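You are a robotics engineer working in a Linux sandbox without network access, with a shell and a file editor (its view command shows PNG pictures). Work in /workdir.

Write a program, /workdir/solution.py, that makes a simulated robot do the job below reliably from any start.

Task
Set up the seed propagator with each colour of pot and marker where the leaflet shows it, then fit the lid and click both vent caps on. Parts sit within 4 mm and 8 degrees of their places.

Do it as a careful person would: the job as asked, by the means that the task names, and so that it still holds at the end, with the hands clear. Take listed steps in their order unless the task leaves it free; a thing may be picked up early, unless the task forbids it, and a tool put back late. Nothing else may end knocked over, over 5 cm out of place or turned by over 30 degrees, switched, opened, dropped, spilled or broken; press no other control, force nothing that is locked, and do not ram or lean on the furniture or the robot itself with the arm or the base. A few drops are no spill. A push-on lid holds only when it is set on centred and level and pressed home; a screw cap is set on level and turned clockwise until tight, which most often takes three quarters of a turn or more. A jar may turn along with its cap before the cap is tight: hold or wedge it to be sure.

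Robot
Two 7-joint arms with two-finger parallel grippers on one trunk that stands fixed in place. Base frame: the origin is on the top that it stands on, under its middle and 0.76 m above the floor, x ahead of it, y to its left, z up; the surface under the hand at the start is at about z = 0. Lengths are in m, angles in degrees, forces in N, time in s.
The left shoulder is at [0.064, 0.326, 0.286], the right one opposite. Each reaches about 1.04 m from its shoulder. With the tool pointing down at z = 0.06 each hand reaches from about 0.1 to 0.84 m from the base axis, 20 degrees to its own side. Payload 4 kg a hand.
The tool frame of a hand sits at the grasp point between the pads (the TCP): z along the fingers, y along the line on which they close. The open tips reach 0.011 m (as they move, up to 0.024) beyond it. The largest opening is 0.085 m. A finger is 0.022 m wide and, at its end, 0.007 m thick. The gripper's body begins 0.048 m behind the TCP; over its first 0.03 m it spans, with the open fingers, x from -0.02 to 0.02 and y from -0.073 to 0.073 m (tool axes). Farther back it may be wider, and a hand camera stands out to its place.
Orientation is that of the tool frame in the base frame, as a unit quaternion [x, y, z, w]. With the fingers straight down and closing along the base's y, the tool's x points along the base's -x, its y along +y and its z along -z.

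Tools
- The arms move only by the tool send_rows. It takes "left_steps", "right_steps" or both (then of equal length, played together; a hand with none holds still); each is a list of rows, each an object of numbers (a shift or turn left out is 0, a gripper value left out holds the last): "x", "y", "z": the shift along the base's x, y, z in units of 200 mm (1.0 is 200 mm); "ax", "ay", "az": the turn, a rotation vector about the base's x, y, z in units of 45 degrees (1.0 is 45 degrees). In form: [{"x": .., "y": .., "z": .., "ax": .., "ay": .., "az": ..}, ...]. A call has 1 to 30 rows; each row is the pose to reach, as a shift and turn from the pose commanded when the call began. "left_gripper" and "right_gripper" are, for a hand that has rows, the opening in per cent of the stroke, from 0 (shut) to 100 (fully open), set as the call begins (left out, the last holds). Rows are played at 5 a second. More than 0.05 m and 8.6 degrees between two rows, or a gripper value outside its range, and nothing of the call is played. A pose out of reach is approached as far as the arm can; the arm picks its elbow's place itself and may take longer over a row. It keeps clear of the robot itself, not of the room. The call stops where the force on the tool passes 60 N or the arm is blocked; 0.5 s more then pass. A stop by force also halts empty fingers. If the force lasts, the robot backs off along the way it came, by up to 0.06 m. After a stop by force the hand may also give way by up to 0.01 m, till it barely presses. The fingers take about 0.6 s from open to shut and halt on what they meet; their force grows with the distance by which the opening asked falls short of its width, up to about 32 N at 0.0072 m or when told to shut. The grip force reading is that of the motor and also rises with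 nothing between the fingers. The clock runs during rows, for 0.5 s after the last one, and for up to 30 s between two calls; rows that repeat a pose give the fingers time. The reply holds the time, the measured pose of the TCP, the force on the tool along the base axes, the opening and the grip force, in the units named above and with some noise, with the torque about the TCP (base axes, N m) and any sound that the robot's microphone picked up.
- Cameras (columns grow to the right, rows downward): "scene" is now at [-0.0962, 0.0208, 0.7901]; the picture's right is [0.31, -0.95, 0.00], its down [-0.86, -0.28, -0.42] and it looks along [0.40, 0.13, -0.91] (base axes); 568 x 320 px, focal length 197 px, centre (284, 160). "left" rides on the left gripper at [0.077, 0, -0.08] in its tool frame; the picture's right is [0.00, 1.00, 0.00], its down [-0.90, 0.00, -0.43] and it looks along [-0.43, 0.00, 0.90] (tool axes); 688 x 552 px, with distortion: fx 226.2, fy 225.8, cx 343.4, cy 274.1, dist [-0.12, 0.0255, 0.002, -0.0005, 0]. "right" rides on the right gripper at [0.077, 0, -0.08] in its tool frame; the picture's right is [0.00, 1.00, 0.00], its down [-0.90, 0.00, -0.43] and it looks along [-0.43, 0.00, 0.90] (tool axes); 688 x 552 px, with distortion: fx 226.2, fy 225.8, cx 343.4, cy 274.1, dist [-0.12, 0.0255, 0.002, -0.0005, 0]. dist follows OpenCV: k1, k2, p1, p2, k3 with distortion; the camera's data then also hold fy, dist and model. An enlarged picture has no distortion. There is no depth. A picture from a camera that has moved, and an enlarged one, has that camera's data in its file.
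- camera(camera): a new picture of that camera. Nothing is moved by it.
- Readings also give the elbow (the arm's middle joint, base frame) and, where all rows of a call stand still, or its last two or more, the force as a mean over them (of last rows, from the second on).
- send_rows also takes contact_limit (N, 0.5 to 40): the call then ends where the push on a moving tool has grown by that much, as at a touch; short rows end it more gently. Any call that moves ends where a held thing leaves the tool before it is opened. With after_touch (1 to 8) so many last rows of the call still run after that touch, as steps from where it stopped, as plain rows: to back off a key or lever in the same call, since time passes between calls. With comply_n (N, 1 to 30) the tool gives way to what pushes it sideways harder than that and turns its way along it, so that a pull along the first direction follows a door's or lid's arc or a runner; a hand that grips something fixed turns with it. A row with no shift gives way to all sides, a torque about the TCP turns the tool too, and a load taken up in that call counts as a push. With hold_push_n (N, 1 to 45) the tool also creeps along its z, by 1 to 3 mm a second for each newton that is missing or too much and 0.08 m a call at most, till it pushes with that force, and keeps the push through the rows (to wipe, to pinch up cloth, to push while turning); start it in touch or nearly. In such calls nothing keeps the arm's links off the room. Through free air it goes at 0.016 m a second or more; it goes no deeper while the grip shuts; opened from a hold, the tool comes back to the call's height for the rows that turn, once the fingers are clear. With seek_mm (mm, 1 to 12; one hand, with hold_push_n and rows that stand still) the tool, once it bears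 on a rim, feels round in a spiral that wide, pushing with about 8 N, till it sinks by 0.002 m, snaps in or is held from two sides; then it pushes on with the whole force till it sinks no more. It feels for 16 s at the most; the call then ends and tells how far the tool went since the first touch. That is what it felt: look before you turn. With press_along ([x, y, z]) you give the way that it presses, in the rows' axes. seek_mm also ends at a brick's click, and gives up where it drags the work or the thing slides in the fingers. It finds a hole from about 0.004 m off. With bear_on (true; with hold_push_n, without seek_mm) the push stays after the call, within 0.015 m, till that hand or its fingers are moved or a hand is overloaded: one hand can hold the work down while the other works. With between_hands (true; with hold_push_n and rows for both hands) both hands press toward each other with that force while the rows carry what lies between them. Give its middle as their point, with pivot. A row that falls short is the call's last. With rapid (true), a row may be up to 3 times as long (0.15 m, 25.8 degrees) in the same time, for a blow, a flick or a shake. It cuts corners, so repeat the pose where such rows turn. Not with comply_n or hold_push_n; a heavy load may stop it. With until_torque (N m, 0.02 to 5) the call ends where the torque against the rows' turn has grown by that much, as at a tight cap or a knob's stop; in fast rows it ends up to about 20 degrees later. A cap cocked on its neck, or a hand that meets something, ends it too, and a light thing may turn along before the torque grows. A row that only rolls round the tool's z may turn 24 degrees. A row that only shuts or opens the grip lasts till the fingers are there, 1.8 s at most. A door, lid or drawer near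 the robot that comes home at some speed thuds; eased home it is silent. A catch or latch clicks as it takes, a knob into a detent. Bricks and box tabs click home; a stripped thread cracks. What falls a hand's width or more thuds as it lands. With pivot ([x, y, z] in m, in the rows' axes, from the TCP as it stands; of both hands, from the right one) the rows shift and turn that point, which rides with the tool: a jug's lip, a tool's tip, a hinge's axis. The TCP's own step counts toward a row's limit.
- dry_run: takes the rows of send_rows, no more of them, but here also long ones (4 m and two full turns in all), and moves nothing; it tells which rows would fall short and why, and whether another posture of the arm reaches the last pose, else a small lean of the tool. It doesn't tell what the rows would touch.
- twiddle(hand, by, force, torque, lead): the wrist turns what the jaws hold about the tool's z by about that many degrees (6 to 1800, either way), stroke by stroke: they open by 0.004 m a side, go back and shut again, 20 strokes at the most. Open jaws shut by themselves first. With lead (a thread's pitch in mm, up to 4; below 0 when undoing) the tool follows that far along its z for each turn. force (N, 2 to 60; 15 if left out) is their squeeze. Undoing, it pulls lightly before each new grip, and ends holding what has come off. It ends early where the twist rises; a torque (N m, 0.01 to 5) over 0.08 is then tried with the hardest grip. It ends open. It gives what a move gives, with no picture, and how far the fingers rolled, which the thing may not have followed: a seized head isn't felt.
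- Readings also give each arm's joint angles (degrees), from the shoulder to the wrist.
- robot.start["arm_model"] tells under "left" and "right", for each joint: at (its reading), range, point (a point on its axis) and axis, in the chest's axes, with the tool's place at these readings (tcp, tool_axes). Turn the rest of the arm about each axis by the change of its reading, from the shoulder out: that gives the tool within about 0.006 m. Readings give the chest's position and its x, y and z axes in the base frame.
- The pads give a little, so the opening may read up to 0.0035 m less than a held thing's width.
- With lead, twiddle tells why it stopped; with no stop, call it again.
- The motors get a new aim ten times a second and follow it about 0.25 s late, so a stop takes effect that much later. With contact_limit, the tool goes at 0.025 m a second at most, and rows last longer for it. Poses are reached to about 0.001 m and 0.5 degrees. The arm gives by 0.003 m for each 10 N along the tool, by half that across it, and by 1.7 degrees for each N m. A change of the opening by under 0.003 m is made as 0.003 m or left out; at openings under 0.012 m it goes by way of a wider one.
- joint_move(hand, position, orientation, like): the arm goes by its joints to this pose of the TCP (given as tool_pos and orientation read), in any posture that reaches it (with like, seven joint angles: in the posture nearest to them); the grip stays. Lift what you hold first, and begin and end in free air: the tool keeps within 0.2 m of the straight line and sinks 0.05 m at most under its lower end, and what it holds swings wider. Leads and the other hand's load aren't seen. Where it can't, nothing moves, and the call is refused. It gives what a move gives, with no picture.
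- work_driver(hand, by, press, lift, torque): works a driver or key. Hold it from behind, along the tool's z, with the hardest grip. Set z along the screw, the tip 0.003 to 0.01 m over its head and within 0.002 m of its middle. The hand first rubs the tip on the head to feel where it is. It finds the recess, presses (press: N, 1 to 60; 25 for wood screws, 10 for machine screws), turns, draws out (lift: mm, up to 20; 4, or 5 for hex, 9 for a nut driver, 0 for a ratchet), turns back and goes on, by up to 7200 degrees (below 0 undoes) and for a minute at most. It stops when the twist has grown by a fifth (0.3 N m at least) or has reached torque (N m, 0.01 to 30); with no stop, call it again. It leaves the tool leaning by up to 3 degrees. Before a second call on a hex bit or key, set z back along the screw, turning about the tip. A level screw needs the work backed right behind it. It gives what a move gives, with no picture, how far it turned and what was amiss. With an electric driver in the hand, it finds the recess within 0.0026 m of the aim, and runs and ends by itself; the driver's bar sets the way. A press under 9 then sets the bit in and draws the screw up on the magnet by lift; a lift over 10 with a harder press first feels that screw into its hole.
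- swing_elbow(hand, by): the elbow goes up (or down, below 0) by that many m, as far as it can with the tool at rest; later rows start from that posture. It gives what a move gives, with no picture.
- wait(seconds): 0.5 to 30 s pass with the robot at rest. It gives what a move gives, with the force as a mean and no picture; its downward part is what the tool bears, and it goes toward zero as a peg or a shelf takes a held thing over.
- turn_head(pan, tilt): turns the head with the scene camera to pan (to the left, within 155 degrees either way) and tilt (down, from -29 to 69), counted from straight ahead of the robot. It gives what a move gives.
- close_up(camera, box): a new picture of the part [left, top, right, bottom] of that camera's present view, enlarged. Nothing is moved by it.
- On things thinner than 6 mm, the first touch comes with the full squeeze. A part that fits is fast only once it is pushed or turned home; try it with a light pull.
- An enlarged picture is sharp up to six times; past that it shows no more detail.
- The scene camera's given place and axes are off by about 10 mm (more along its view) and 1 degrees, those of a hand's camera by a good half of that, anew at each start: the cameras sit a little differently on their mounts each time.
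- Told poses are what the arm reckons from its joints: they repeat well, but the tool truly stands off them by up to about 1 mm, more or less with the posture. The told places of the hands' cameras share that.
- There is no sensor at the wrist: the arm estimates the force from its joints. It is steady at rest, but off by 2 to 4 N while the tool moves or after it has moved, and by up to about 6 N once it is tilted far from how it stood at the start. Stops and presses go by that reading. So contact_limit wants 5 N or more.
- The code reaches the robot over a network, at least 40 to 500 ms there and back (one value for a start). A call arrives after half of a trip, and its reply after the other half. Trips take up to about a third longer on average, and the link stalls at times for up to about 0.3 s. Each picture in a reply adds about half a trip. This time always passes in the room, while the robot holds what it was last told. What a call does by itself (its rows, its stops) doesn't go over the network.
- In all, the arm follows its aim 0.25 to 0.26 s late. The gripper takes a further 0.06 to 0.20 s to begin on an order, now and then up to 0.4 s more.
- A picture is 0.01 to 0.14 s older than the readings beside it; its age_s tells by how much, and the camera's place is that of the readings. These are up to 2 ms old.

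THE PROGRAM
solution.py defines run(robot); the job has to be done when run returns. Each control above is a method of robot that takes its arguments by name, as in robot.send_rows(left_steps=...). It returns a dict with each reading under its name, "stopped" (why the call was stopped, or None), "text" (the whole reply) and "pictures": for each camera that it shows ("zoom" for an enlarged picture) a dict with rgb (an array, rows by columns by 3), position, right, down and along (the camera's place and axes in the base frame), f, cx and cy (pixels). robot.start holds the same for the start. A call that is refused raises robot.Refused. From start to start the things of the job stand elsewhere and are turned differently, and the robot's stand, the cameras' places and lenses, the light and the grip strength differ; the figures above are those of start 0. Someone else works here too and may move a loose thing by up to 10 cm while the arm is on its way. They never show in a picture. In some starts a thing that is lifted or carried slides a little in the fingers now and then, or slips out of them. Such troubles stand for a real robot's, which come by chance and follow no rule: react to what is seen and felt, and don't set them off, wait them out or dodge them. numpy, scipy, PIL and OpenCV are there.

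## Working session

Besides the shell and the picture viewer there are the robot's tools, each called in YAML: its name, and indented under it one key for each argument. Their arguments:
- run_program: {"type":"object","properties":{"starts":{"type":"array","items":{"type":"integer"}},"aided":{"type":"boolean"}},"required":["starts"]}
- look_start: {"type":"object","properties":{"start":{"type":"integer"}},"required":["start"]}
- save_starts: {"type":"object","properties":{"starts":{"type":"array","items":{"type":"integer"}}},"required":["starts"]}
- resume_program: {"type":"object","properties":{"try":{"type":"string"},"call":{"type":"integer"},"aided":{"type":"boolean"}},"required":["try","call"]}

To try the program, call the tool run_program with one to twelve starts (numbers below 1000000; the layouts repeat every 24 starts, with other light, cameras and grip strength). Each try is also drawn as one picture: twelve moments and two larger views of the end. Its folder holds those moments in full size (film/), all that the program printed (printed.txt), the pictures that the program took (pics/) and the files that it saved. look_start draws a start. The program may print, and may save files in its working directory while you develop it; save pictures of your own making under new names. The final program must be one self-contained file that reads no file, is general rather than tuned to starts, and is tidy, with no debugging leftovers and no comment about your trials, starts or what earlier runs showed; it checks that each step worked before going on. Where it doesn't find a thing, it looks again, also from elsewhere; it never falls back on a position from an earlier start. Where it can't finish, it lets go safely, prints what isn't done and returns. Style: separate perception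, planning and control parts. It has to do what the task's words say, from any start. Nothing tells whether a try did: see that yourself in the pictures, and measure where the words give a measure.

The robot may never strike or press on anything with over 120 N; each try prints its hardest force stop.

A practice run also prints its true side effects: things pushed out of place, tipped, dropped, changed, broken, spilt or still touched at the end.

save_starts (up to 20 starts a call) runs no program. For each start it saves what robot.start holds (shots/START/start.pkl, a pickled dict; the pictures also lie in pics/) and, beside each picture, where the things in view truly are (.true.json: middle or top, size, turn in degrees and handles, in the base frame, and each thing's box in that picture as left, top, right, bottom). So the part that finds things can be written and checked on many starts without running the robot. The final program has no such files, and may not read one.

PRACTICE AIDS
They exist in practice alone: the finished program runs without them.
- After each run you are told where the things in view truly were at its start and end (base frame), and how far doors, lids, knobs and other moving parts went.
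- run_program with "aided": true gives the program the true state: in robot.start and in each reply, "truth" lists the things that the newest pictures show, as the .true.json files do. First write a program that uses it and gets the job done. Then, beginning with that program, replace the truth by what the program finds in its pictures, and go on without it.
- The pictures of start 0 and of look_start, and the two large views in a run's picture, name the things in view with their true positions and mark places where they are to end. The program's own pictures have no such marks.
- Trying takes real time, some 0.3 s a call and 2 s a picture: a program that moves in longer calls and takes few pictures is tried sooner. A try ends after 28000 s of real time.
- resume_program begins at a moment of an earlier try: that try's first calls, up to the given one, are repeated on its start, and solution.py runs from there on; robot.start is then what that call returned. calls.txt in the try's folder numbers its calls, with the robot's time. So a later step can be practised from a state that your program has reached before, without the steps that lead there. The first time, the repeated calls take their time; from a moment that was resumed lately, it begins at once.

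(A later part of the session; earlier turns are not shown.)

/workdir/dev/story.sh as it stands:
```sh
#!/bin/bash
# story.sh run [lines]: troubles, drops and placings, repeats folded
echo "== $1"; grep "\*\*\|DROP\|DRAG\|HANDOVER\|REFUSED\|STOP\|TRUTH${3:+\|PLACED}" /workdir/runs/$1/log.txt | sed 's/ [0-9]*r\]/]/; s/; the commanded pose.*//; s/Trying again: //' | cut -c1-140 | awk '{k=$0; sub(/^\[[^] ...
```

run_program:
  starts: [151,152,153,155,158,160,162,163,164,165,166,167]
  aided: true

```text
start 151: the program ran to its end; ended at 635 s after 376 calls; force stops 0; side effects: none; picture: runs/016_start151/film.png
truly, at the start (base frame, m): propagator base middle [0.3, -0.004, 0.017], turned -87.0 degrees; yellow seed pot middle [0.342, 0.437, 0.027], turned 83.0 degrees; lettuce plant marker middle [0.4, 0.234, 0.05], turned -90.0 degrees; blue seed pot middle [0.206, 0.342, 0.037], turned 3.0 degrees; kale plant marker middle [0.4, 0.358, 0.05], turned -90.0 degrees; white seed pot middle [0.116, 0.221, 0.032], turned 140.0 degrees; leek plant marker middle [0.4, 0.172, 0.05], turned -90.0 degrees; red seed pot middle [0.289, 0.28, 0.037], turned -143.0 degrees; pea plant marker middle [0.4, 0.296, 0.05], turned -90.0 degrees; propagator lid middle [0.287, -0.277, 0.074], turned -90.0 degrees; vent cap middle [0.29, 0.153, 0.018], turned 58.0 degrees; vent cap middle [0.123, 0.091, 0.008], turned 5.0 degrees; marigold drawer middle [0.603, 0.241, 0.376], slid to 0.0 (shut 0.0, open 0.1); cosmos drawer middle [0.603, 0.384, 0.376], slid to 0.0 (shut 0.0, open 0.1); leaflet middle [0.551, -0.01, 0.133], turned -90.0 degrees; seed pot board middle [0.285, 0.265, 0.012], turned -90.0 degrees
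truly, at the end (base frame, m): propagator base middle [0.3, -0.004, 0.017], turned -87.0 degrees; yellow seed pot middle [0.371, 0.044, 0.043], turned 27.0 degrees; lettuce plant marker middle [0.322, 0.042, 0.056], turned -87.0 degrees; blue seed pot middle [0.377, -0.043, 0.043], turned 37.0 degrees; kale plant marker middle [0.328, -0.046, 0.056], turned -87.0 degrees; white seed pot middle [0.264, 0.038, 0.043], turned 86.0 degrees; leek plant marker middle [0.215, 0.035, 0.056], turned -87.0 degrees; red seed pot middle [0.269, -0.049, 0.043], turned -140.0 degrees; pea plant marker middle [0.219, -0.053, 0.056], turned -86.0 degrees; propagator lid middle [0.3, -0.004, 0.08], turned -87.0 degrees; vent cap middle [0.225, -0.007, 0.126], turned 31.0 degrees; vent cap middle [0.375, 0.0, 0.126], turned 5.0 degrees; cosmos drawer middle [0.603, 0.384, 0.376], slid to 0.0 (shut 0.0, open 0.1); marigold drawer middle [0.603, 0.241, 0.376], slid to 0.0 (shut 0.0, open 0.1); lid board middle [0.287, -0.277, 0.005], turned -90.0 degrees; seed pot board middle [0.285, 0.265, 0.012], turned -90.0 degrees
truly, parts that move: marigold drawer slides from 0 (shut) to 100 (open) mm: 0 at the start, 0 to 0 on the way, 0 at the end; cosmos drawer slides from 0 (shut) to 100 (open) mm: 0 at the start, 0 to 0 on the way, 0 at the end; sorrel drawer slides from 0 (shut) to 100 (open) mm: 0 at the start, 0 to 0 on the way, 0 at the end
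Done: pots, markers, lid and both vent caps are fitted.

start 152: the program ran to its end; ended at 683 s after 379 calls; force stops 0; side effects: none; picture: runs/016_start152/film.png
truly, at the start (base frame, m): propagator base middle [0.318, -0.064, 0.017], turned -84.0 degrees; yellow seed pot middle [0.319, 0.411, 0.026], turned 163.0 degrees; lettuce plant marker middle [0.4, 0.198, 0.05], turned -85.0 degrees; blue seed pot middle [0.113, 0.203, 0.032], turned 113.0 degrees; kale plant marker middle [0.39, 0.322, 0.05], turned -85.0 degrees; white seed pot middle [0.158, 0.365, 0.027], turned -31.0 degrees; leek plant marker middle [0.405, 0.137, 0.05], turned -85.0 degrees; red seed pot middle [0.314, 0.213, 0.037], turned -85.0 degrees; pea plant marker middle [0.395, 0.26, 0.05], turned -85.0 degrees; propagator lid middle [0.257, -0.299, 0.074], turned 89.0 degrees; vent cap middle [0.187, 0.096, 0.018], turned 13.0 degrees; vent cap middle [0.242, 0.135, 0.018], turned 24.0 degrees; fennel drawer middle [0.603, 0.049, 0.376], slid to 0.0 (shut 0.0, open 0.1); sorrel drawer middle [0.603, -0.094, 0.376], slid to 0.0 (shut 0.0, open 0.1); cosmos drawer middle [0.603, 0.335, 0.376], slid to 0.0 (shut 0.0, open 0.1); leaflet middle [0.565, -0.06, 0.133], turned -90.0 degrees
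truly, at the end (base frame, m): propagator base middle [0.318, -0.064, 0.017], turned -84.0 degrees; yellow seed pot middle [0.388, -0.012, 0.043], turned -26.0 degrees; lettuce plant marker middle [0.338, -0.018, 0.056], turned -84.0 degrees; blue seed pot middle [0.397, -0.099, 0.043], turned -127.0 degrees; kale plant marker middle [0.348, -0.105, 0.056], turned -84.0 degrees; white seed pot middle [0.28, -0.024, 0.043], turned 20.0 degrees; leek plant marker middle [0.231, -0.028, 0.056], turned -84.0 degrees; red seed pot middle [0.29, -0.111, 0.043], turned -94.0 degrees; pea plant marker middle [0.241, -0.117, 0.056], turned -84.0 degrees; propagator lid middle [0.319, -0.063, 0.08], turned 96.0 degrees; vent cap middle [0.244, -0.071, 0.126], turned -3.0 degrees; vent cap middle [0.393, -0.056, 0.126], turned -28.0 degrees; lid board middle [0.301, -0.325, 0.005], turned -90.0 degrees; seed pot board middle [0.283, 0.22, 0.012], turned -85.0 degrees; yellow t-shirt middle [0.312, -0.615, 0.035], its own corners (two of the hem, then the upper outer ends) [[0.296, -0.661, 0.006], [0.3, -0.596, 0.005], [0.297, -0.529, 0.005], [0.352, -0.675, 0.005]], the middle of its top edge [0.315, -0.567, 0.036], 20% lying open; leaflet middle [0.565, -0.06, 0.133], turned -90.0 degrees
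truly, parts that move: fennel drawer slides from 0 (shut) to 100 (open) mm: 0 at the start, 0 to 0 on the way, 0 at the end; sorrel drawer slides from 0 (shut) to 100 (open) mm: 0 at the start, 0 to 0 on the way, 0 at the end; cosmos drawer slides from 0 (shut) to 100 (open) mm: 0 at the start, 0 to 0 on the way, 0 at the end; marigold drawer slides from 0 (shut) to 100 (open) mm: 0 at the start, 0 to 0 on the way, 0 at the end
Done: pots, markers, lid and both vent caps are fitted.

start 153: the program ran to its end; ended at 806 s after 440 calls; force stops 0; side effects: none; picture: runs/016_start153/film.png
truly, at the start (base frame, m): propagator base middle [0.283, 0.084, 0.017], turned -92.0 degrees; yellow seed pot middle [0.337, 0.489, 0.037], turned 177.0 degrees; lettuce plant marker middle [0.391, 0.332, 0.05], turned -91.0 degrees; blue seed pot middle [0.191, 0.336, 0.037], turned 82.0 degrees; kale plant marker middle [0.393, 0.456, 0.05], turned -91.0 degrees; white seed pot middle [0.108, 0.441, 0.032], turned -154.0 degrees; leek plant marker middle [0.39, 0.27, 0.05], turned -91.0 degrees; red seed pot middle [0.307, 0.354, 0.037], turned -91.0 degrees; pea plant marker middle [0.392, 0.394, 0.05], turned -91.0 degrees; propagator lid middle [0.32, -0.169, 0.074], turned 175.0 degrees; vent cap middle [0.316, 0.293, 0.018], turned 86.0 degrees; vent cap middle [0.179, 0.265, 0.018], turned -99.0 degrees; cosmos drawer middle [0.603, 0.484, 0.376], slid to 0.0 (shut 0.0, open 0.1); marigold drawer middle [0.603, 0.341, 0.376], slid to 0.0 (shut 0.0, open 0.1); leaflet middle [0.563, 0.092, 0.133], turned -91.0 degrees; fennel drawer middle [0.603, 0.198, 0.376], slid to 0.0 (shut 0.0, open 0.1)
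truly, at the end (base frame, m): propagator base middle [0.283, 0.084, 0.017], turned -92.0 degrees; yellow seed pot middle [0.359, 0.126, 0.043], turned 176.0 degrees; lettuce plant marker middle [0.309, 0.127, 0.056], turned -92.0 degrees; blue seed pot middle [0.356, 0.038, 0.043], turned 50.0 degrees; kale plant marker middle [0.306, 0.039, 0.056], turned 88.0 degrees; white seed pot middle [0.25, 0.129, 0.043], turned 129.0 degrees; leek plant marker middle [0.202, 0.13, 0.056], turned -91.0 degrees; red seed pot middle [0.247, 0.041, 0.043], turned 93.0 degrees; pea plant marker middle [0.199, 0.042, 0.056], turned -92.0 degrees; propagator lid middle [0.283, 0.085, 0.08], turned -92.0 degrees; vent cap middle [0.208, 0.087, 0.126], turned 87.0 degrees; vent cap middle [0.358, 0.082, 0.126], turned -106.0 degrees; yellow t-shirt middle [0.312, -0.465, 0.035], its own corners (two of the hem, then the upper outer ends) [[0.296, -0.511, 0.006], [0.3, -0.446, 0.005], [0.297, -0.379, 0.005], [0.351, -0.526, 0.005]], the middle of its top edge [0.314, -0.417, 0.036], 20% lying open; seed pot board middle [0.277, 0.365, 0.012], turned -91.0 degrees; ironing tub middle [0.3, -0.465, 0.035], turned -90.0 degrees; lid board middle [0.285, -0.185, 0.005], turned -90.0 degrees
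truly, parts that move: cosmos drawer slides from 0 (shut) to 100 (open) mm: 0 at the start, 0 to 0 on the way, 0 at the end; marigold drawer slides from 0 (shut) to 100 (open) mm: 0 at the start, 0 to 0 on the way, 0 at the end; fennel drawer slides from 0 (shut) to 100 (open) mm: 0 at the start, 0 to 0 on the way, 0 at the end
Done: pots, markers, lid and both vent caps are fitted.

start 155: the program ran to its end; ended at 560 s after 362 calls; force stops 0; side effects: none; picture: runs/016_start155/film.png
truly, at the start (base frame, m): propagator base middle [0.273, -0.012, 0.017], turned -89.0 degrees; yellow seed pot middle [0.336, 0.368, 0.037], turned -100.0 degrees; lettuce plant marker middle [0.39, 0.23, 0.05], turned -89.0 degrees; blue seed pot middle [0.473, 0.351, 0.027], turned -165.0 degrees; kale plant marker middle [0.387, 0.354, 0.05], turned -89.0 degrees; white seed pot middle [0.217, 0.443, 0.027], turned 128.0 degrees; leek plant marker middle [0.391, 0.168, 0.05], turned -89.0 degrees; red seed pot middle [0.317, 0.243, 0.037], turned -25.0 degrees; pea plant marker middle [0.388, 0.292, 0.05], turned -89.0 degrees; propagator lid middle [0.311, -0.255, 0.074], turned 106.0 degrees; vent cap middle [0.341, 0.167, 0.018], turned -148.0 degrees; vent cap middle [0.271, 0.148, 0.018], turned -23.0 degrees; marigold drawer middle [0.603, 0.241, 0.376], slid to 0.0 (shut 0.0, open 0.1); cosmos drawer middle [0.603, 0.384, 0.376], slid to 0.0 (shut 0.0, open 0.1); sorrel drawer middle [0.603, -0.045, 0.376], slid to 0.0 (shut 0.0, open 0.1); fennel drawer middle [0.603, 0.098, 0.376], slid to 0.0 (shut 0.0, open 0.1)
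truly, at the end (base frame, m): propagator base middle [0.273, -0.012, 0.017], turned -89.0 degrees; yellow seed pot middle [0.347, 0.034, 0.043], turned 168.0 degrees; lettuce plant marker middle [0.298, 0.032, 0.056], turned -89.0 degrees; blue seed pot middle [0.348, -0.055, 0.043], turned 123.0 degrees; kale plant marker middle [0.299, -0.056, 0.056], turned -89.0 degrees; white seed pot middle [0.239, 0.031, 0.043], turned 144.0 degrees; leek plant marker middle [0.189, 0.03, 0.056], turned -89.0 degrees; red seed pot middle [0.24, -0.057, 0.043], turned -39.0 degrees; pea plant marker middle [0.191, -0.058, 0.056], turned -89.0 degrees; propagator lid middle [0.274, -0.011, 0.08], turned 91.0 degrees; vent cap middle [0.199, -0.013, 0.126], turned -178.0 degrees; vent cap middle [0.349, -0.01, 0.126], turned -46.0 degrees; marigold drawer middle [0.603, 0.241, 0.376], slid to 0.0 (shut 0.0, open 0.1); lid board middle [0.285, -0.285, 0.005], turned -90.0 degrees; seed pot board middle [0.274, 0.259, 0.012], turned -89.0 degrees; fennel drawer middle [0.603, 0.098, 0.376], slid to 0.0 (shut 0.0, open 0.1)
truly, parts that move: marigold drawer slides from 0 (shut) to 100 (open) mm: 0 at the start, 0 to 0 on the way, 0 at the end; cosmos drawer slides from 0 (shut) to 100 (open) mm: 0 at the start, 0 to 0 on the way, 0 at the end; sorrel drawer slides from 0 (shut) to 100 (open) mm: 0 at the start, 0 to 0 on the way, 0 at the end; fennel drawer slides from 0 (shut) to 100 (open) mm: 0 at the start, 0 to 0 on the way, 0 at the end
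Done: pots, markers, lid and both vent caps are fitted.

start 158: the program ran to its end; ended at 772 s after 393 calls; force stops 0; side effects: none; picture: runs/016_start158/film.png
truly, at the start (base frame, m): propagator base middle [0.274, -0.113, 0.017], turned 97.0 degrees; yellow seed pot middle [0.321, 0.357, 0.027], turned -39.0 degrees; lettuce plant marker middle [0.376, 0.13, 0.05], turned -91.0 degrees; blue seed pot middle [0.093, 0.129, 0.033], turned -107.0 degrees; kale plant marker middle [0.379, 0.254, 0.05], turned -91.0 degrees; white seed pot middle [0.175, 0.282, 0.037], turned 70.0 degrees; leek plant marker middle [0.374, 0.068, 0.05], turned -91.0 degrees; red seed pot middle [0.28, 0.174, 0.037], turned 60.0 degrees; pea plant marker middle [0.377, 0.192, 0.05], turned -91.0 degrees; propagator lid middle [0.282, -0.367, 0.074], turned 95.0 degrees; vent cap middle [0.281, 0.048, 0.018], turned 5.0 degrees; vent cap middle [0.215, 0.078, 0.018], turned 168.0 degrees; marigold drawer middle [0.603, 0.141, 0.376], slid to 0.0 (shut 0.0, open 0.1); sorrel drawer middle [0.603, -0.145, 0.376], slid to 0.0 (shut 0.0, open 0.1); lid board middle [0.285, -0.385, 0.005], turned -90.0 degrees; cosmos drawer middle [0.603, 0.284, 0.376], slid to 0.0 (shut 0.0, open 0.1)
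truly, at the end (base frame, m): propagator base middle [0.275, -0.113, 0.017], turned 97.0 degrees; yellow seed pot middle [0.207, -0.166, 0.043], turned -47.0 degrees; lettuce plant marker middle [0.257, -0.159, 0.056], turned -83.0 degrees; blue seed pot middle [0.196, -0.078, 0.043], turned -98.0 degrees; kale plant marker middle [0.244, -0.072, 0.056], turned -83.0 degrees; white seed pot middle [0.314, -0.153, 0.043], turned -11.0 degrees; leek plant marker middle [0.362, -0.146, 0.056], turned -83.0 degrees; red seed pot middle [0.303, -0.065, 0.043], turned 68.0 degrees; pea plant marker middle [0.351, -0.059, 0.056], turned -82.0 degrees; propagator lid middle [0.275, -0.113, 0.08], turned 97.0 degrees; vent cap middle [0.2, -0.122, 0.126], turned -18.0 degrees; vent cap middle [0.349, -0.104, 0.126], turned 115.0 degrees; lid board middle [0.285, -0.385, 0.005], turned -90.0 degrees; leaflet middle [0.562, -0.14, 0.133], turned -91.0 degrees; seed pot board middle [0.261, 0.164, 0.012], turned -91.0 degrees; yellow t-shirt middle [0.312, -0.665, 0.035], its own corners (two of the hem, then the upper outer ends) [[0.296, -0.711, 0.006], [0.3, -0.646, 0.005], [0.297, -0.579, 0.005], [0.351, -0.726, 0.005]], the middle of its top edge [0.314, -0.617, 0.036], 20% lying open
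truly, parts that move: marigold drawer slides from 0 (shut) to 100 (open) mm: 0 at the start, 0 to 0 on the way, 0 at the end; sorrel drawer slides from 0 (shut) to 100 (open) mm: 0 at the start, 0 to 0 on the way, 0 at the end; cosmos drawer slides from 0 (shut) to 100 (open) mm: 0 at the start, 0 to 0 on the way, 0 at the end
Done: pots, markers, lid and both vent caps are fitted.

start 160: the program ran to its end; ended at 1280 s after 625 calls; force stops 0; side effects: none; picture: runs/016_start160/film.png
truly, at the start (base frame, m): propagator base middle [0.282, 0.088, 0.017], turned -88.0 degrees; yellow seed pot middle [0.263, 0.535, 0.027], turned -137.0 degrees; lettuce plant marker middle [0.4, 0.334, 0.05], turned -90.0 degrees; blue seed pot middle [0.483, 0.472, 0.027], turned -126.0 degrees; kale plant marker middle [0.4, 0.458, 0.05], turned -90.0 degrees; white seed pot middle [0.142, 0.458, 0.037], turned 55.0 degrees; leek plant marker middle [0.4, 0.272, 0.05], turned -90.0 degrees; red seed pot middle [0.337, 0.351, 0.037], turned 165.0 degrees; pea plant marker middle [0.4, 0.396, 0.05], turned -90.0 degrees; propagator lid middle [0.253, -0.184, 0.074], turned 164.0 degrees; vent cap middle [0.145, 0.293, 0.018], turned 147.0 degrees; vent cap middle [0.253, 0.229, 0.016], turned -111.0 degrees; cosmos drawer middle [0.603, 0.484, 0.376], slid to 0.0 (shut 0.0, open 0.1); leaflet middle [0.565, 0.09, 0.133], turned -90.0 degrees; marigold drawer middle [0.603, 0.341, 0.376], slid to 0.0 (shut 0.0, open 0.1); lid board middle [0.289, -0.186, 0.005], turned -91.0 degrees
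truly, at the end (base frame, m): propagator base middle [0.283, 0.087, 0.017], turned -88.0 degrees; yellow seed pot middle [0.355, 0.134, 0.043], turned 65.0 degrees; lettuce plant marker middle [0.307, 0.132, 0.056], turned -88.0 degrees; blue seed pot middle [0.358, 0.046, 0.043], turned 133.0 degrees; kale plant marker middle [0.309, 0.044, 0.056], turned -88.0 degrees; white seed pot middle [0.247, 0.13, 0.043], turned 58.0 degrees; leek plant marker middle [0.198, 0.129, 0.056], turned -88.0 degrees; red seed pot middle [0.25, 0.041, 0.043], turned 47.0 degrees; pea plant marker middle [0.201, 0.04, 0.056], turned -88.0 degrees; propagator lid middle [0.284, 0.086, 0.08], turned 92.0 degrees; vent cap middle [0.359, 0.089, 0.126], turned 58.0 degrees; vent cap middle [0.209, 0.083, 0.126], turned -121.0 degrees; marigold drawer middle [0.603, 0.341, 0.376], slid to 0.0 (shut 0.0, open 0.1); fennel drawer middle [0.603, 0.198, 0.376], slid to 0.0 (shut 0.0, open 0.1); cosmos drawer middle [0.603, 0.484, 0.376], slid to 0.0 (shut 0.0, open 0.1); yellow t-shirt middle [0.312, -0.465, 0.035], its own corners (two of the hem, then the upper outer ends) [[0.296, -0.511, 0.006], [0.3, -0.446, 0.005], [0.297, -0.379, 0.005], [0.351, -0.526, 0.005]], the middle of its top edge [0.314, -0.417, 0.036], 20% lying open
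truly, parts that move: cosmos drawer slides from 0 (shut) to 100 (open) mm: 0 at the start, 0 to 0 on the way, 0 at the end; marigold drawer slides from 0 (shut) to 100 (open) mm: 0 at the start, 0 to 0 on the way, 0 at the end; fennel drawer slides from 0 (shut) to 100 (open) mm: 0 at the start, 0 to 0 on the way, 0 at the end
Done: pots, markers, lid and both vent caps are fitted.

start 162: the program ran to its end; ended at 715 s after 395 calls; force stops 0; side effects: none; picture: runs/016_start162/film.png
truly, at the start (base frame, m): propagator base middle [0.286, -0.014, 0.017], turned -92.0 degrees; yellow seed pot middle [0.255, 0.429, 0.027], turned -79.0 degrees; lettuce plant marker middle [0.388, 0.241, 0.05], turned -89.0 degrees; blue seed pot middle [0.473, 0.247, 0.027], turned -5.0 degrees; kale plant marker middle [0.387, 0.365, 0.05], turned -89.0 degrees; white seed pot middle [0.159, 0.437, 0.027], turned 76.0 degrees; leek plant marker middle [0.389, 0.179, 0.05], turned -89.0 degrees; red seed pot middle [0.248, 0.289, 0.037], turned -44.0 degrees; pea plant marker middle [0.387, 0.303, 0.05], turned -89.0 degrees; propagator lid middle [0.24, -0.297, 0.074], turned 174.0 degrees; vent cap middle [0.287, 0.134, 0.016], turned -40.0 degrees; vent cap middle [0.127, 0.168, 0.018], turned 53.0 degrees; marigold drawer middle [0.603, 0.241, 0.376], slid to 0.0 (shut 0.0, open 0.1); cosmos drawer middle [0.603, 0.384, 0.376], slid to 0.0 (shut 0.0, open 0.1); sorrel drawer middle [0.603, -0.045, 0.376], slid to 0.0 (shut 0.0, open 0.1); fennel drawer middle [0.603, 0.098, 0.376], slid to 0.0 (shut 0.0, open 0.1)
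truly, at the end (base frame, m): propagator base middle [0.287, -0.014, 0.017], turned -92.0 degrees; yellow seed pot middle [0.363, 0.027, 0.043], turned -143.0 degrees; lettuce plant marker middle [0.313, 0.028, 0.056], turned -93.0 degrees; blue seed pot middle [0.36, -0.061, 0.043], turned -52.0 degrees; kale plant marker middle [0.31, -0.058, 0.056], turned -92.0 degrees; white seed pot middle [0.255, 0.031, 0.043], turned 127.0 degrees; leek plant marker middle [0.206, 0.033, 0.056], turned -92.0 degrees; red seed pot middle [0.252, -0.057, 0.043], turned -46.0 degrees; pea plant marker middle [0.202, -0.055, 0.056], turned -92.0 degrees; propagator lid middle [0.288, -0.014, 0.08], turned -92.0 degrees; vent cap middle [0.363, -0.017, 0.126], turned -47.0 degrees; vent cap middle [0.213, -0.012, 0.126], turned 35.0 degrees; cosmos drawer middle [0.603, 0.384, 0.376], slid to 0.0 (shut 0.0, open 0.1); marigold drawer middle [0.603, 0.241, 0.376], slid to 0.0 (shut 0.0, open 0.1); lid board middle [0.285, -0.285, 0.005], turned -90.0 degrees; seed pot board middle [0.272, 0.271, 0.012], turned -89.0 degrees
truly, parts that move: marigold drawer slides from 0 (shut) to 100 (open) mm: 0 at the start, 0 to 0 on the way, 0 at the end; cosmos drawer slides from 0 (shut) to 100 (open) mm: 0 at the start, 0 to 0 on the way, 0 at the end; sorrel drawer slides from 0 (shut) to 100 (open) mm: 0 at the start, 0 to 0 on the way, 0 at the end; fennel drawer slides from 0 (shut) to 100 (open) mm: 0 at the start, 0 to 0 on the way, 0 at the end
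Done: pots, markers, lid and both vent caps are fitted.

start 163: the program ran to its end; ended at 791 s after 389 calls; force stops 0; side effects: none; picture: runs/016_start163/film.png
truly, at the start (base frame, m): propagator base middle [0.299, -0.087, 0.017], turned -92.0 degrees; yellow seed pot middle [0.251, 0.29, 0.037], turned 142.0 degrees; lettuce plant marker middle [0.394, 0.159, 0.05], turned -87.0 degrees; blue seed pot middle [0.368, 0.351, 0.027], turned -60.0 degrees; kale plant marker middle [0.387, 0.283, 0.05], turned -87.0 degrees; white seed pot middle [0.135, 0.141, 0.037], turned -18.0 degrees; leek plant marker middle [0.397, 0.097, 0.05], turned -87.0 degrees; red seed pot middle [0.289, 0.175, 0.037], turned 168.0 degrees; pea plant marker middle [0.391, 0.221, 0.05], turned -87.0 degrees; propagator lid middle [0.262, -0.346, 0.074], turned 179.0 degrees; vent cap middle [0.121, -0.046, 0.008], turned -37.0 degrees; vent cap middle [0.356, 0.084, 0.018], turned 129.0 degrees; sorrel drawer middle [0.603, -0.145, 0.376], slid to 0.0 (shut 0.0, open 0.1); leaflet middle [0.565, -0.11, 0.133], turned -90.0 degrees; marigold drawer middle [0.603, 0.141, 0.376], slid to 0.0 (shut 0.0, open 0.1); fennel drawer middle [0.603, -0.002, 0.376], slid to 0.0 (shut 0.0, open 0.1)
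truly, at the end (base frame, m): propagator base middle [0.299, -0.087, 0.017], turned -92.0 degrees; yellow seed pot middle [0.374, -0.045, 0.043], turned 51.0 degrees; lettuce plant marker middle [0.325, -0.044, 0.056], turned -91.0 degrees; blue seed pot middle [0.372, -0.133, 0.043], turned -107.0 degrees; kale plant marker middle [0.322, -0.131, 0.056], turned -92.0 degrees; white seed pot middle [0.267, -0.041, 0.043], turned -35.0 degrees; leek plant marker middle [0.217, -0.04, 0.056], turned -91.0 degrees; red seed pot middle [0.264, -0.129, 0.043], turned 120.0 degrees; pea plant marker middle [0.215, -0.129, 0.056], turned -91.0 degrees; propagator lid middle [0.3, -0.087, 0.08], turned -92.0 degrees; vent cap middle [0.375, -0.089, 0.126], turned -102.0 degrees; vent cap middle [0.225, -0.085, 0.126], turned 162.0 degrees; cosmos drawer middle [0.603, 0.284, 0.376], slid to 0.0 (shut 0.0, open 0.1); lid board middle [0.293, -0.369, 0.005], turned -87.0 degrees; sorrel drawer middle [0.603, -0.145, 0.376], slid to 0.0 (shut 0.0, open 0.1); marigold drawer middle [0.603, 0.141, 0.376], slid to 0.0 (shut 0.0, open 0.1)
truly, parts that move: sorrel drawer slides from 0 (shut) to 100 (open) mm: 0 at the start, 0 to 0 on the way, 0 at the end; marigold drawer slides from 0 (shut) to 100 (open) mm: 0 at the start, 0 to 0 on the way, 0 at the end; fennel drawer slides from 0 (shut) to 100 (open) mm: 0 at the start, 0 to 0 on the way, 0 at the end; cosmos drawer slides from 0 (shut) to 100 (open) mm: 0 at the start, 0 to 0 on the way, 0 at the end
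Done: pots, markers, lid and both vent caps are fitted.

start 164: the program ran to its end; ended at 603 s after 388 calls; force stops 0; side effects: none; picture: runs/016_start164/film.png
truly, at the start (base frame, m): propagator base middle [0.31, -0.096, 0.017], turned 86.0 degrees; yellow seed pot middle [0.287, 0.339, 0.027], turned -41.0 degrees; lettuce plant marker middle [0.402, 0.14, 0.05], turned -91.0 degrees; blue seed pot middle [0.12, 0.223, 0.032], turned 20.0 degrees; kale plant marker middle [0.403, 0.264, 0.05], turned -91.0 degrees; white seed pot middle [0.218, 0.253, 0.037], turned -91.0 degrees; leek plant marker middle [0.401, 0.078, 0.05], turned -91.0 degrees; red seed pot middle [0.247, 0.163, 0.037], turned 153.0 degrees; pea plant marker middle [0.402, 0.202, 0.05], turned -91.0 degrees; propagator lid middle [0.236, -0.38, 0.074], turned 0.0 degrees; vent cap middle [0.135, 0.021, 0.008], turned -123.0 degrees; vent cap middle [0.142, 0.091, 0.018], turned 103.0 degrees; marigold drawer middle [0.603, 0.141, 0.376], slid to 0.0 (shut 0.0, open 0.1); fennel drawer middle [0.603, -0.002, 0.376], slid to 0.0 (shut 0.0, open 0.1); sorrel drawer middle [0.603, -0.145, 0.376], slid to 0.0 (shut 0.0, open 0.1); leaflet middle [0.565, -0.11, 0.133], turned -90.0 degrees
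truly, at the end (base frame, m): propagator base middle [0.31, -0.096, 0.017], turned 86.0 degrees; yellow seed pot middle [0.233, -0.135, 0.043], turned -45.0 degrees; lettuce plant marker middle [0.282, -0.139, 0.056], turned -94.0 degrees; blue seed pot middle [0.239, -0.047, 0.043], turned 45.0 degrees; kale plant marker middle [0.288, -0.051, 0.056], turned -94.0 degrees; white seed pot middle [0.34, -0.142, 0.043], turned -79.0 degrees; leek plant marker middle [0.389, -0.145, 0.056], turned -94.0 degrees; red seed pot middle [0.346, -0.054, 0.043], turned 150.0 degrees; pea plant marker middle [0.395, -0.058, 0.056], turned -94.0 degrees; propagator lid middle [0.311, -0.097, 0.08], turned 86.0 degrees; vent cap middle [0.386, -0.102, 0.126], turned -127.0 degrees; vent cap middle [0.236, -0.092, 0.126], turned 55.0 degrees; lid board middle [0.287, -0.369, 0.005], turned -85.0 degrees; sorrel drawer middle [0.603, -0.145, 0.376], slid to 0.0 (shut 0.0, open 0.1); marigold drawer middle [0.603, 0.141, 0.376], slid to 0.0 (shut 0.0, open 0.1); seed pot board middle [0.287, 0.172, 0.012], turned -91.0 degrees
truly, parts that move: marigold drawer slides from 0 (shut) to 100 (open) mm: 0 at the start, 0 to 0 on the way, 0 at the end; fennel drawer slides from 0 (shut) to 100 (open) mm: 0 at the start, 0 to 0 on the way, 0 at the end; sorrel drawer slides from 0 (shut) to 100 (open) mm: 0 at the start, 0 to 0 on the way, 0 at the end; cosmos drawer slides from 0 (shut) to 100 (open) mm: 0 at the start, 0 to 0 on the way, 0 at the end
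Done: pots, markers, lid and both vent caps are fitted.

start 165: the program ran to its end; ended at 611 s after 370 calls; force stops 0; side effects: none; picture: runs/016_start165/film.png
truly, at the start (base frame, m): propagator base middle [0.292, 0.051, 0.017], turned -97.0 degrees; yellow seed pot middle [0.333, 0.468, 0.032], turned -29.0 degrees; lettuce plant marker middle [0.4, 0.284, 0.05], turned -90.0 degrees; blue seed pot middle [0.479, 0.406, 0.027], turned 23.0 degrees; kale plant marker middle [0.4, 0.408, 0.05], turned -90.0 degrees; white seed pot middle [0.212, 0.442, 0.037], turned 162.0 degrees; leek plant marker middle [0.4, 0.222, 0.05], turned -90.0 degrees; red seed pot middle [0.307, 0.316, 0.037], turned -167.0 degrees; pea plant marker middle [0.4, 0.346, 0.05], turned -90.0 degrees; propagator lid middle [0.23, -0.222, 0.074], turned 2.0 degrees; vent cap middle [0.278, 0.229, 0.018], turned 146.0 degrees; vent cap middle [0.357, 0.21, 0.018], turned 47.0 degrees; cosmos drawer middle [0.603, 0.434, 0.376], slid to 0.0 (shut 0.0, open 0.1); marigold drawer middle [0.603, 0.291, 0.376], slid to 0.0 (shut 0.0, open 0.1); fennel drawer middle [0.603, 0.148, 0.376], slid to 0.0 (shut 0.0, open 0.1); leaflet middle [0.565, 0.04, 0.133], turned -90.0 degrees
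truly, at the end (base frame, m): propagator base middle [0.293, 0.051, 0.017], turned -97.0 degrees; yellow seed pot middle [0.371, 0.086, 0.043], turned -52.0 degrees; lettuce plant marker middle [0.32, 0.092, 0.056], turned -97.0 degrees; blue seed pot middle [0.361, -0.001, 0.043], turned -73.0 degrees; kale plant marker middle [0.312, 0.004, 0.056], turned -97.0 degrees; white seed pot middle [0.264, 0.099, 0.043], turned 171.0 degrees; leek plant marker middle [0.216, 0.104, 0.056], turned -96.0 degrees; red seed pot middle [0.254, 0.012, 0.043], turned -159.0 degrees; pea plant marker middle [0.205, 0.017, 0.056], turned -96.0 degrees; propagator lid middle [0.293, 0.051, 0.08], turned 84.0 degrees; vent cap middle [0.367, 0.043, 0.126], turned 170.0 degrees; vent cap middle [0.218, 0.059, 0.126], turned 41.0 degrees; seed pot board middle [0.285, 0.315, 0.012], turned -90.0 degrees; lid board middle [0.285, -0.235, 0.005], turned -90.0 degrees; yellow t-shirt middle [0.312, -0.515, 0.035], its own corners (two of the hem, then the upper outer ends) [[0.296, -0.561, 0.006], [0.3, -0.496, 0.005], [0.297, -0.429, 0.005], [0.351, -0.576, 0.005]], the middle of its top edge [0.314, -0.467, 0.036], 20% lying open; ironing tub middle [0.3, -0.515, 0.035], turned -90.0 degrees
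truly, parts that move: cosmos drawer slides from 0 (shut) to 100 (open) mm: 0 at the start, 0 to 0 on the way, 0 at the end; marigold drawer slides from 0 (shut) to 100 (open) mm: 0 at the start, 0 to 0 on the way, 0 at the end; fennel drawer slides from 0 (shut) to 100 (open) mm: 0 at the start, 0 to 0 on the way, 0 at the end; sorrel drawer slides from 0 (shut) to 100 (open) mm: 0 at the start, 0 to 0 on the way, 0 at the end
Done: pots, markers, lid and both vent caps are fitted.

start 166: the program ran to its end; ended at 1068 s after 591 calls; force stops 0; side effects: none; picture: runs/016_start166/film.png
truly, at the start (base frame, m): propagator base middle [0.29, -0.023, 0.017], turned -85.0 degrees; yellow seed pot middle [0.34, 0.395, 0.037], turned 153.0 degrees; lettuce plant marker middle [0.402, 0.254, 0.05], turned -87.0 degrees; blue seed pot middle [0.456, 0.327, 0.032], turned -58.0 degrees; kale plant marker middle [0.396, 0.378, 0.05], turned -87.0 degrees; white seed pot middle [0.214, 0.424, 0.032], turned -126.0 degrees; leek plant marker middle [0.405, 0.192, 0.05], turned -87.0 degrees; red seed pot middle [0.235, 0.25, 0.037], turned 122.0 degrees; pea plant marker middle [0.399, 0.316, 0.05], turned -87.0 degrees; propagator lid middle [0.278, -0.295, 0.074], turned -112.0 degrees; vent cap middle [0.126, 0.183, 0.014], turned 111.0 degrees; vent cap middle [0.228, 0.14, 0.015], turned 13.0 degrees; sorrel drawer middle [0.603, -0.045, 0.376], slid to 0.0 (shut 0.0, open 0.1); fennel drawer middle [0.603, 0.099, 0.376], slid to 0.0 (shut 0.0, open 0.1); leaflet middle [0.561, -0.013, 0.133], turned -92.0 degrees; cosmos drawer middle [0.603, 0.385, 0.376], slid to 0.0 (shut 0.0, open 0.1)
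truly, at the end (base frame, m): propagator base middle [0.29, -0.023, 0.017], turned -85.0 degrees; yellow seed pot middle [0.361, 0.027, 0.043], turned 155.0 degrees; lettuce plant marker middle [0.312, 0.023, 0.056], turned -85.0 degrees; blue seed pot middle [0.368, -0.061, 0.043], turned -70.0 degrees; kale plant marker middle [0.319, -0.064, 0.056], turned 95.0 degrees; white seed pot middle [0.253, 0.018, 0.043], turned -173.0 degrees; leek plant marker middle [0.202, 0.015, 0.056], turned -85.0 degrees; red seed pot middle [0.261, -0.069, 0.043], turned 112.0 degrees; pea plant marker middle [0.212, -0.073, 0.056], turned -85.0 degrees; propagator lid middle [0.29, -0.022, 0.08], turned -85.0 degrees; vent cap middle [0.364, -0.015, 0.126], turned 6.0 degrees; vent cap middle [0.215, -0.028, 0.126], turned 48.0 degrees; cosmos drawer middle [0.603, 0.385, 0.376], slid to 0.0 (shut 0.0, open 0.1); marigold drawer middle [0.603, 0.241, 0.376], slid to 0.0 (shut 0.0, open 0.1); lid board middle [0.285, -0.285, 0.005], turned -90.0 degrees; seed pot board middle [0.286, 0.281, 0.012], turned -87.0 degrees
truly, parts that move: sorrel drawer slides from 0 (shut) to 100 (open) mm: 0 at the start, 0 to 0 on the way, 0 at the end; fennel drawer slides from 0 (shut) to 100 (open) mm: 0 at the start, 0 to 0 on the way, 0 at the end; cosmos drawer slides from 0 (shut) to 100 (open) mm: 0 at the start, 0 to 0 on the way, 0 at the end; marigold drawer slides from 0 (shut) to 100 (open) mm: 0 at the start, 0 to 0 on the way, 0 at the end
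Done: pots, markers, lid and both vent caps are fitted.

start 167: the program ran to its end; ended at 683 s after 401 calls; force stops 0; side effects: none; picture: runs/016_start167/film.png
truly, at the start (base frame, m): propagator base middle [0.276, -0.018, 0.017], turned -82.0 degrees; yellow seed pot middle [0.263, 0.38, 0.037], turned 148.0 degrees; lettuce plant marker middle [0.413, 0.235, 0.05], turned -91.0 degrees; blue seed pot middle [0.131, 0.224, 0.033], turned -104.0 degrees; kale plant marker middle [0.416, 0.359, 0.05], turned -91.0 degrees; white seed pot middle [0.166, 0.319, 0.037], turned -7.0 degrees; leek plant marker middle [0.411, 0.173, 0.05], turned -91.0 degrees; red seed pot middle [0.297, 0.252, 0.037], turned -26.0 degrees; pea plant marker middle [0.414, 0.297, 0.05], turned -91.0 degrees; propagator lid middle [0.285, -0.285, 0.074], turned -90.0 degrees; vent cap middle [0.301, 0.156, 0.018], turned -118.0 degrees; vent cap middle [0.209, 0.198, 0.018], turned -113.0 degrees; marigold drawer middle [0.603, 0.241, 0.376], slid to 0.0 (shut 0.0, open 0.1); cosmos drawer middle [0.603, 0.384, 0.376], slid to 0.0 (shut 0.0, open 0.1); fennel drawer middle [0.603, 0.098, 0.376], slid to 0.0 (shut 0.0, open 0.1); sorrel drawer middle [0.603, -0.045, 0.376], slid to 0.0 (shut 0.0, open 0.1)
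truly, at the end (base frame, m): propagator base middle [0.276, -0.018, 0.017], turned -82.0 degrees; yellow seed pot middle [0.344, 0.035, 0.043], turned 157.0 degrees; lettuce plant marker middle [0.295, 0.029, 0.056], turned -82.0 degrees; blue seed pot middle [0.356, -0.051, 0.043], turned -21.0 degrees; kale plant marker middle [0.308, -0.059, 0.056], turned -82.0 degrees; white seed pot middle [0.237, 0.022, 0.043], turned 8.0 degrees; leek plant marker middle [0.188, 0.015, 0.056], turned -82.0 degrees; red seed pot middle [0.249, -0.066, 0.043], turned -63.0 degrees; pea plant marker middle [0.201, -0.073, 0.056], turned -82.0 degrees; propagator lid middle [0.277, -0.018, 0.08], turned -82.0 degrees; vent cap middle [0.203, -0.028, 0.126], turned -126.0 degrees; vent cap middle [0.352, -0.008, 0.126], turned -121.0 degrees; seed pot board middle [0.298, 0.269, 0.012], turned -91.0 degrees; lid board middle [0.285, -0.285, 0.005], turned -90.0 degrees; yellow t-shirt middle [0.312, -0.565, 0.035], its own corners (two of the hem, then the upper outer ends) [[0.296, -0.611, 0.006], [0.3, -0.546, 0.005], [0.297, -0.479, 0.005], [0.351, -0.626, 0.005]], the middle of its top edge [0.314, -0.517, 0.036], 20% lying open; ironing tub middle [0.3, -0.565, 0.035], turned -90.0 degrees
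truly, parts that move: marigold drawer slides from 0 (shut) to 100 (open) mm: 0 at the start, 0 to 0 on the way, 0 at the end; cosmos drawer slides from 0 (shut) to 100 (open) mm: 0 at the start, 0 to 0 on the way, 0 at the end; fennel drawer slides from 0 (shut) to 100 (open) mm: 0 at the start, 0 to 0 on the way, 0 at the end; sorrel drawer slides from 0 (shut) to 100 (open) mm: 0 at the start, 0 to 0 on the way, 0 at the end
Done: pots, markers, lid and both vent caps are fitted.
```

```bash
cd /workdir; ls runs/016_start151 | grep -v '^p0' ; for s in 151 152 153 155 158 160 162 163 164 165 166 167; do dev/story.sh 016_start$s 24; done
```

```text
calls.txt
film
film.png
log.txt
pics
printed.txt
solution.py
== 016_start151
[82 158s]   TRUTH moved yellow pot [0.342, 0.437, 0.027] -> [0.38, 0.467, 0.027] 0
[84 161s] ** the fingers met something on the way to the yellow pot.
[376 635s] ** Done: pots, markers, lid and both vent caps are fitted.
== 016_start152
[83 169s] HANDOVER yellow pot from left to w56 l0 cost 9
[379 683s] ** Done: pots, markers, lid and both vent caps are fitted.
== 016_start153
[187 373s]   STOP send_rows stopped in row 5 (left hand): the held thing left the tool
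[187 373s] ** the red pot has slipped from the fingers.
[202 403s] HANDOVER red pot from left to w56 l0 cost 16
[260 507s] ** the blue marker is not where it was.
[440 806s] ** Done: pots, markers, lid and both vent caps are fitted.
== 016_start155
[362 560s] ** Done: pots, markers, lid and both vent caps are fitted.
== 016_start158
[393 772s] ** Done: pots, markers, lid and both vent caps are fitted.
== 016_start160
[81 189s]   TRUTH moved yellow pot [0.263, 0.535, 0.027] -> [0.213, 0.559, 0.027] 0
[84 193s] ** the yellow pot has moved.
[415 826s] HANDOVER vent cap 1 from right to w38 l15 cost 18
[420 840s]   REFUSED left [ -9.7  24.5   5.5 111.8 -23.1  89.5  64.3] [-30.2  49.    0.  115.5 -46.2 106.8  80.7] [324.3 234.7 290.3] [('rig
[420 840s] ** joint_move was refused: it found no way there; nothing moved.
[421 840s] HANDOVER vent cap 1 from right to w38 l15 cost 25
[429 859s] ** the vent cap 1 cannot be made out in the hand.
[430 859s] HANDOVER vent cap 1 from right to w38 l30 cost 115
[439 879s] ** the vent cap 1 cannot be made out in the hand.
[440 879s] HANDOVER vent cap 1 from right to w38 l15 cost 42
[449 899s] ** the vent cap 1 cannot be made out in the hand.
[450 899s] HANDOVER vent cap 1 from right to w38 l30 cost 108
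[459 919s] ** the vent cap 1 cannot be made out in the hand.
[460 919s] HANDOVER vent cap 1 from right to w38 l30 cost 44
[475 962s] ** the vent cap 1 cannot be made out in the hand.
[476 962s] HANDOVER vent cap 1 from right to w38 l-15 cost 60
[485 986s] ** the vent cap 1 cannot be made out in the hand.
[486 986s] HANDOVER vent cap 1 from right to w38 l30 cost 66
[510 1046s] ** the vent cap 1 cannot be made out in the hand.
[558 1146s] HANDOVER vent cap 1 from left to w38 l0 cost 73
[625 1280s] ** Done: pots, markers, lid and both vent caps are fitted.
== 016_start162
[72 162s]   TRUTH moved yellow pot [0.255, 0.429, 0.027] -> [0.352, 0.44, 0.027] 0
[75 165s] ** the yellow pot has moved.
[395 715s] ** Done: pots, markers, lid and both vent caps are fitted.
== 016_start163
[389 791s] ** Done: pots, markers, lid and both vent caps are fitted.
== 016_start164
[388 603s] ** Done: pots, markers, lid and both vent caps are fitted.
== 016_start165
[370 611s] ** Done: pots, markers, lid and both vent caps are fitted.
== 016_start166
[268 477s]   STOP joint_move stopped (left hand): the held thing left the tool
[268 477s] ** the blue marker has slipped from the fingers.
[285 501s] HANDOVER blue marker from left to w38 l15 cost 30
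[293 517s] ** the blue marker cannot be made out in the hand.
[294 517s] HANDOVER blue marker from left to w38 l0 cost 28
[302 537s] ** the blue marker has moved in the fingers.
[303 537s] HANDOVER blue marker from left to w38 l0 cost 42
[312 558s] ** the blue marker has moved in the fingers.
[313 558s] HANDOVER blue marker from left to w38 l0 cost 29
[321 577s] ** the blue marker has moved in the fingers.
[322 577s] HANDOVER blue marker from left to w38 l-15 cost 45
[430 759s]   STOP send_rows stopped in row 6 (right hand): the held thing left the tool
[430 759s] ** the lid has slipped from the fingers.
[512 898s]   STOP send_rows stopped in row 5 (right hand): the held thing left the tool
[512 898s] ** the vent cap 2 has slipped from the fingers.
[535 944s] HANDOVER vent cap 2 from right to w38 l0 cost 75
[542 970s]   STOP joint_move stopped (left hand): the arm was blocked (upper arm on something outside)
[542 970s] ** the left arm stopped on its way: stopped (left hand): the arm was blocked (upper arm on something outside)
[543 970s] HANDOVER vent cap 2 from right to w38 l-15 cost 73
[591 1068s] ** Done: pots, markers, lid and both vent caps are fitted.
== 016_start167
[130 231s] ** the white pot is not where it was.
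[139 245s]   STOP send_rows stopped in row 5 (left hand): the held thing left the tool
[139 245s] ** the white pot has slipped from the fingers.
[401 683s] ** Done: pots, markers, lid and both vent caps are fitted.
```

```bash
cd /workdir; grep -h "spot board" runs/016_start*/log.txt | sed 's/ [0-9]*r\]/]/' | cut -c1-120 | head -40; grep -c "spot board.*err" runs/016_start*/log.txt; grep -h INSPECT runs/016_start*/log.txt | cut -c1-170
```

```text
[55 71s]   spot board 1 err [-0.3 -0.4 -8. ] tilt 0.2/0 yaw 89.9/-90.0 zooms 1
[53 79s]   spot board 1 err [ 0.6 -0.1 -8.4] tilt 0.0/0 yaw 94.8/-85.0 zooms 1
[59 90s]   spot board 1 MISS zooms 2
[61 90s]   spot board 2 MISS zooms 2
[75 136s]   spot board 1 MISS zooms 2
[77 136s]   spot board 2 MISS zooms 2
[49 67s]   spot board 1 err [ 0.6 -0.6 -8.6] tilt 0.0/0 yaw 91.7/-89.0 zooms 1
[56 96s]   spot board 2 MISS zooms 1
[64 121s]   spot board 1 MISS zooms 2
[66 121s]   spot board 2 MISS zooms 2
[77 168s]   spot board 1 err [ 0.3  2.1 -8.8] tilt 0.3/0 yaw 88.6/-91.0 zooms 1
[54 94s]   spot board 1 err [-0.9  0.  -8.3] tilt 0.0/0 yaw 89.8/-90.0 zooms 1
[55 94s]   spot board 2 MISS zooms 1
[48 77s]   spot board 1 err [-0.8 -0.7 -8.1] tilt 0.0/0 yaw 90.4/-89.0 zooms 1
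[50 88s]   spot board 1 err [ 0.  -0.6 -8.8] tilt 0.0/0 yaw 92.7/-87.0 zooms 1
[57 78s]   spot board 1 err [ 0.4 -0.6 -8.3] tilt 0.0/0 yaw 89.3/-91.0 zooms 1
[65 113s]   spot board 2 MISS zooms 1
[71 128s]   spot board 2 MISS zooms 1
[58 85s]   spot board 1 MISS zooms 2
[60 85s]   spot board 2 MISS zooms 2
[70 125s]   spot board 1 MISS zooms 3
[73 125s]   spot board 2 MISS zooms 3
[60 86s]   spot board 1 err [-0.2 -0.7 -8.4] tilt 0.0/0 yaw 93.1/-87.0 zooms 1
[51 67s]   spot board 1 err [ 1.1  2.6 -7.8] tilt 0.0/0 yaw 88.9/-91.0 zooms 1
runs/016_start151/log.txt:1
runs/016_start152/log.txt:1
runs/016_start153/log.txt:0
runs/016_start155/log.txt:1
runs/016_start158/log.txt:1
runs/016_start160/log.txt:1
runs/016_start162/log.txt:1
runs/016_start163/log.txt:1
runs/016_start164/log.txt:1
runs/016_start165/log.txt:0
runs/016_start166/log.txt:1
runs/016_start167/log.txt:1
[290 488s 642r] INSPECT True [(0.7, 0.0), (0.4, 0.0), (1.0, 0.0), (0.7, 0.0), (1.2, 0.3), (0.9, 0.2), (0.7, 0.3), (0.8, 0.0)]
[373 628s 794r] INSPECT True [(0.6, 0.5), (0.9, 0.0), (0.8, 0.0)]
[297 531s 656r] INSPECT True [(0.7, 0.0), (0.3, 0.0), (1.3, 0.0), (1.0, 0.0), (1.3, 0.0), (0.5, 0.1), (0.4, 0.1), (0.9, 0.0)]
[376 675s 814r] INSPECT True [(0.5, 0.2), (0.8, 0.0), (0.7, 0.0)]
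[351 645s 831r] INSPECT True [(0.3, 0.0), (0.3, 0.0), (0.9, 0.0), (0.8, 0.0), (0.7, 0.3), (1.3, 0.3), (0.6, 0.3), (1.0, 0.6)]
[437 798s 987r] INSPECT True [(0.9, 0.1), (0.8, 0.0), (0.9, 0.0)]
[275 420s 571r] INSPECT True [(0.6, 0.0), (0.6, 0.0), (0.9, 0.0), (1.0, 0.0), (0.9, 0.0), (0.8, 0.1), (0.5, 0.0), (1.0, 0.0)]
[359 552s 733r] INSPECT True [(2.1, 0.3), (1.1, 0.0), (1.1, 0.0)]
[304 587s 739r] INSPECT True [(0.7, 0.0), (0.6, 0.0), (0.7, 0.0), (0.7, 0.0), (2.7, 0.0), (0.9, 0.2), (1.1, 0.2), (2.5, 4.2)]
[390 761s 919r] INSPECT True [(1.4, 0.0), (0.7, 0.0), (0.9, 0.0)]
[302 585s 704r] INSPECT True [(0.5, 0.0), (0.7, 0.0), (0.6, 0.0), (1.5, 0.0), (1.2, 0.2), (0.4, 0.0), (1.1, 0.1), (0.6, 0.3)]
[402 791s 909r] INSPECT True [(0.7, 0.0), (0.3, 0.0), (0.6, 0.0), (1.1, 0.0), (1.3, 0.1), (0.2, 0.1), (1.0, 0.1), (0.8, 0.4)]
[622 1271s 1442r] INSPECT True [(1.7, 0.7), (1.0, 0.0), (0.9, 0.0)]
[304 542s 689r] INSPECT True [(0.5, 0.0), (0.4, 0.0), (0.8, 0.0), (1.0, 0.0), (1.1, 0.2), (0.1, 0.2), (0.8, 0.1), (0.8, 0.6)]
[391 704s 863r] INSPECT True [(0.5, 0.2), (1.3, 0.0), (1.1, 0.0)]
[280 560s 664r] INSPECT True [(0.7, 0.0), (0.7, 0.0), (1.2, 0.0), (0.6, 0.0), (1.4, 0.3), (1.2, 0.1), (0.7, 0.2), (1.3, 0.4)]
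[386 782s 890r] INSPECT True [(1.7, 0.4), (1.0, 0.0), (0.9, 0.0)]
[298 456s 621r] INSPECT True [(0.5, 0.0), (0.6, 0.0), (0.4, 0.0), (0.6, 0.0), (2.0, 0.1), (1.0, 0.8), (0.6, 0.4), (1.7, 0.3)]
[385 597s 783r] INSPECT True [(1.3, 0.0), (0.9, 0.0), (1.0, 0.0)]
[289 468s 631r] INSPECT True [(0.7, 0.0), (0.4, 0.0), (0.6, 0.0), (0.5, 0.0), (0.8, 0.5), (0.9, 0.5), (0.6, 0.6), (2.6, 4.2)]
[368 605s 800r] INSPECT True [(1.4, 0.2), (1.1, 0.0), (0.7, 0.0)]
[420 734s 939r] INSPECT True [(0.6, 0.0), (0.4, 0.0), (0.5, 0.0), (0.6, 0.0), (0.9, 0.3), (2.7, 3.8), (1.9, 0.1), (0.8, 0.0)]
[449 789s 995r] INSPECT True [(0.8, 0.0), (0.6, 0.0), (0.5, 0.0), (1.1, 0.0), (1.3, 0.3), (2.6, 3.8), (1.6, 0.0), (1.0, 0.0)]
[588 1059s 1302r] INSPECT True [(0.4, 0.0), (1.3, 0.0), (1.4, 0.0)]
[306 526s 674r] INSPECT True [(0.7, 0.0), (0.5, 0.0), (0.9, 0.0), (0.3, 0.0), (1.8, 0.1), (0.3, 0.2), (0.5, 0.4), (0.5, 0.2)]
[397 672s 843r] INSPECT True [(2.8, 0.7), (0.8, 0.0), (1.0, 0.0)]
```

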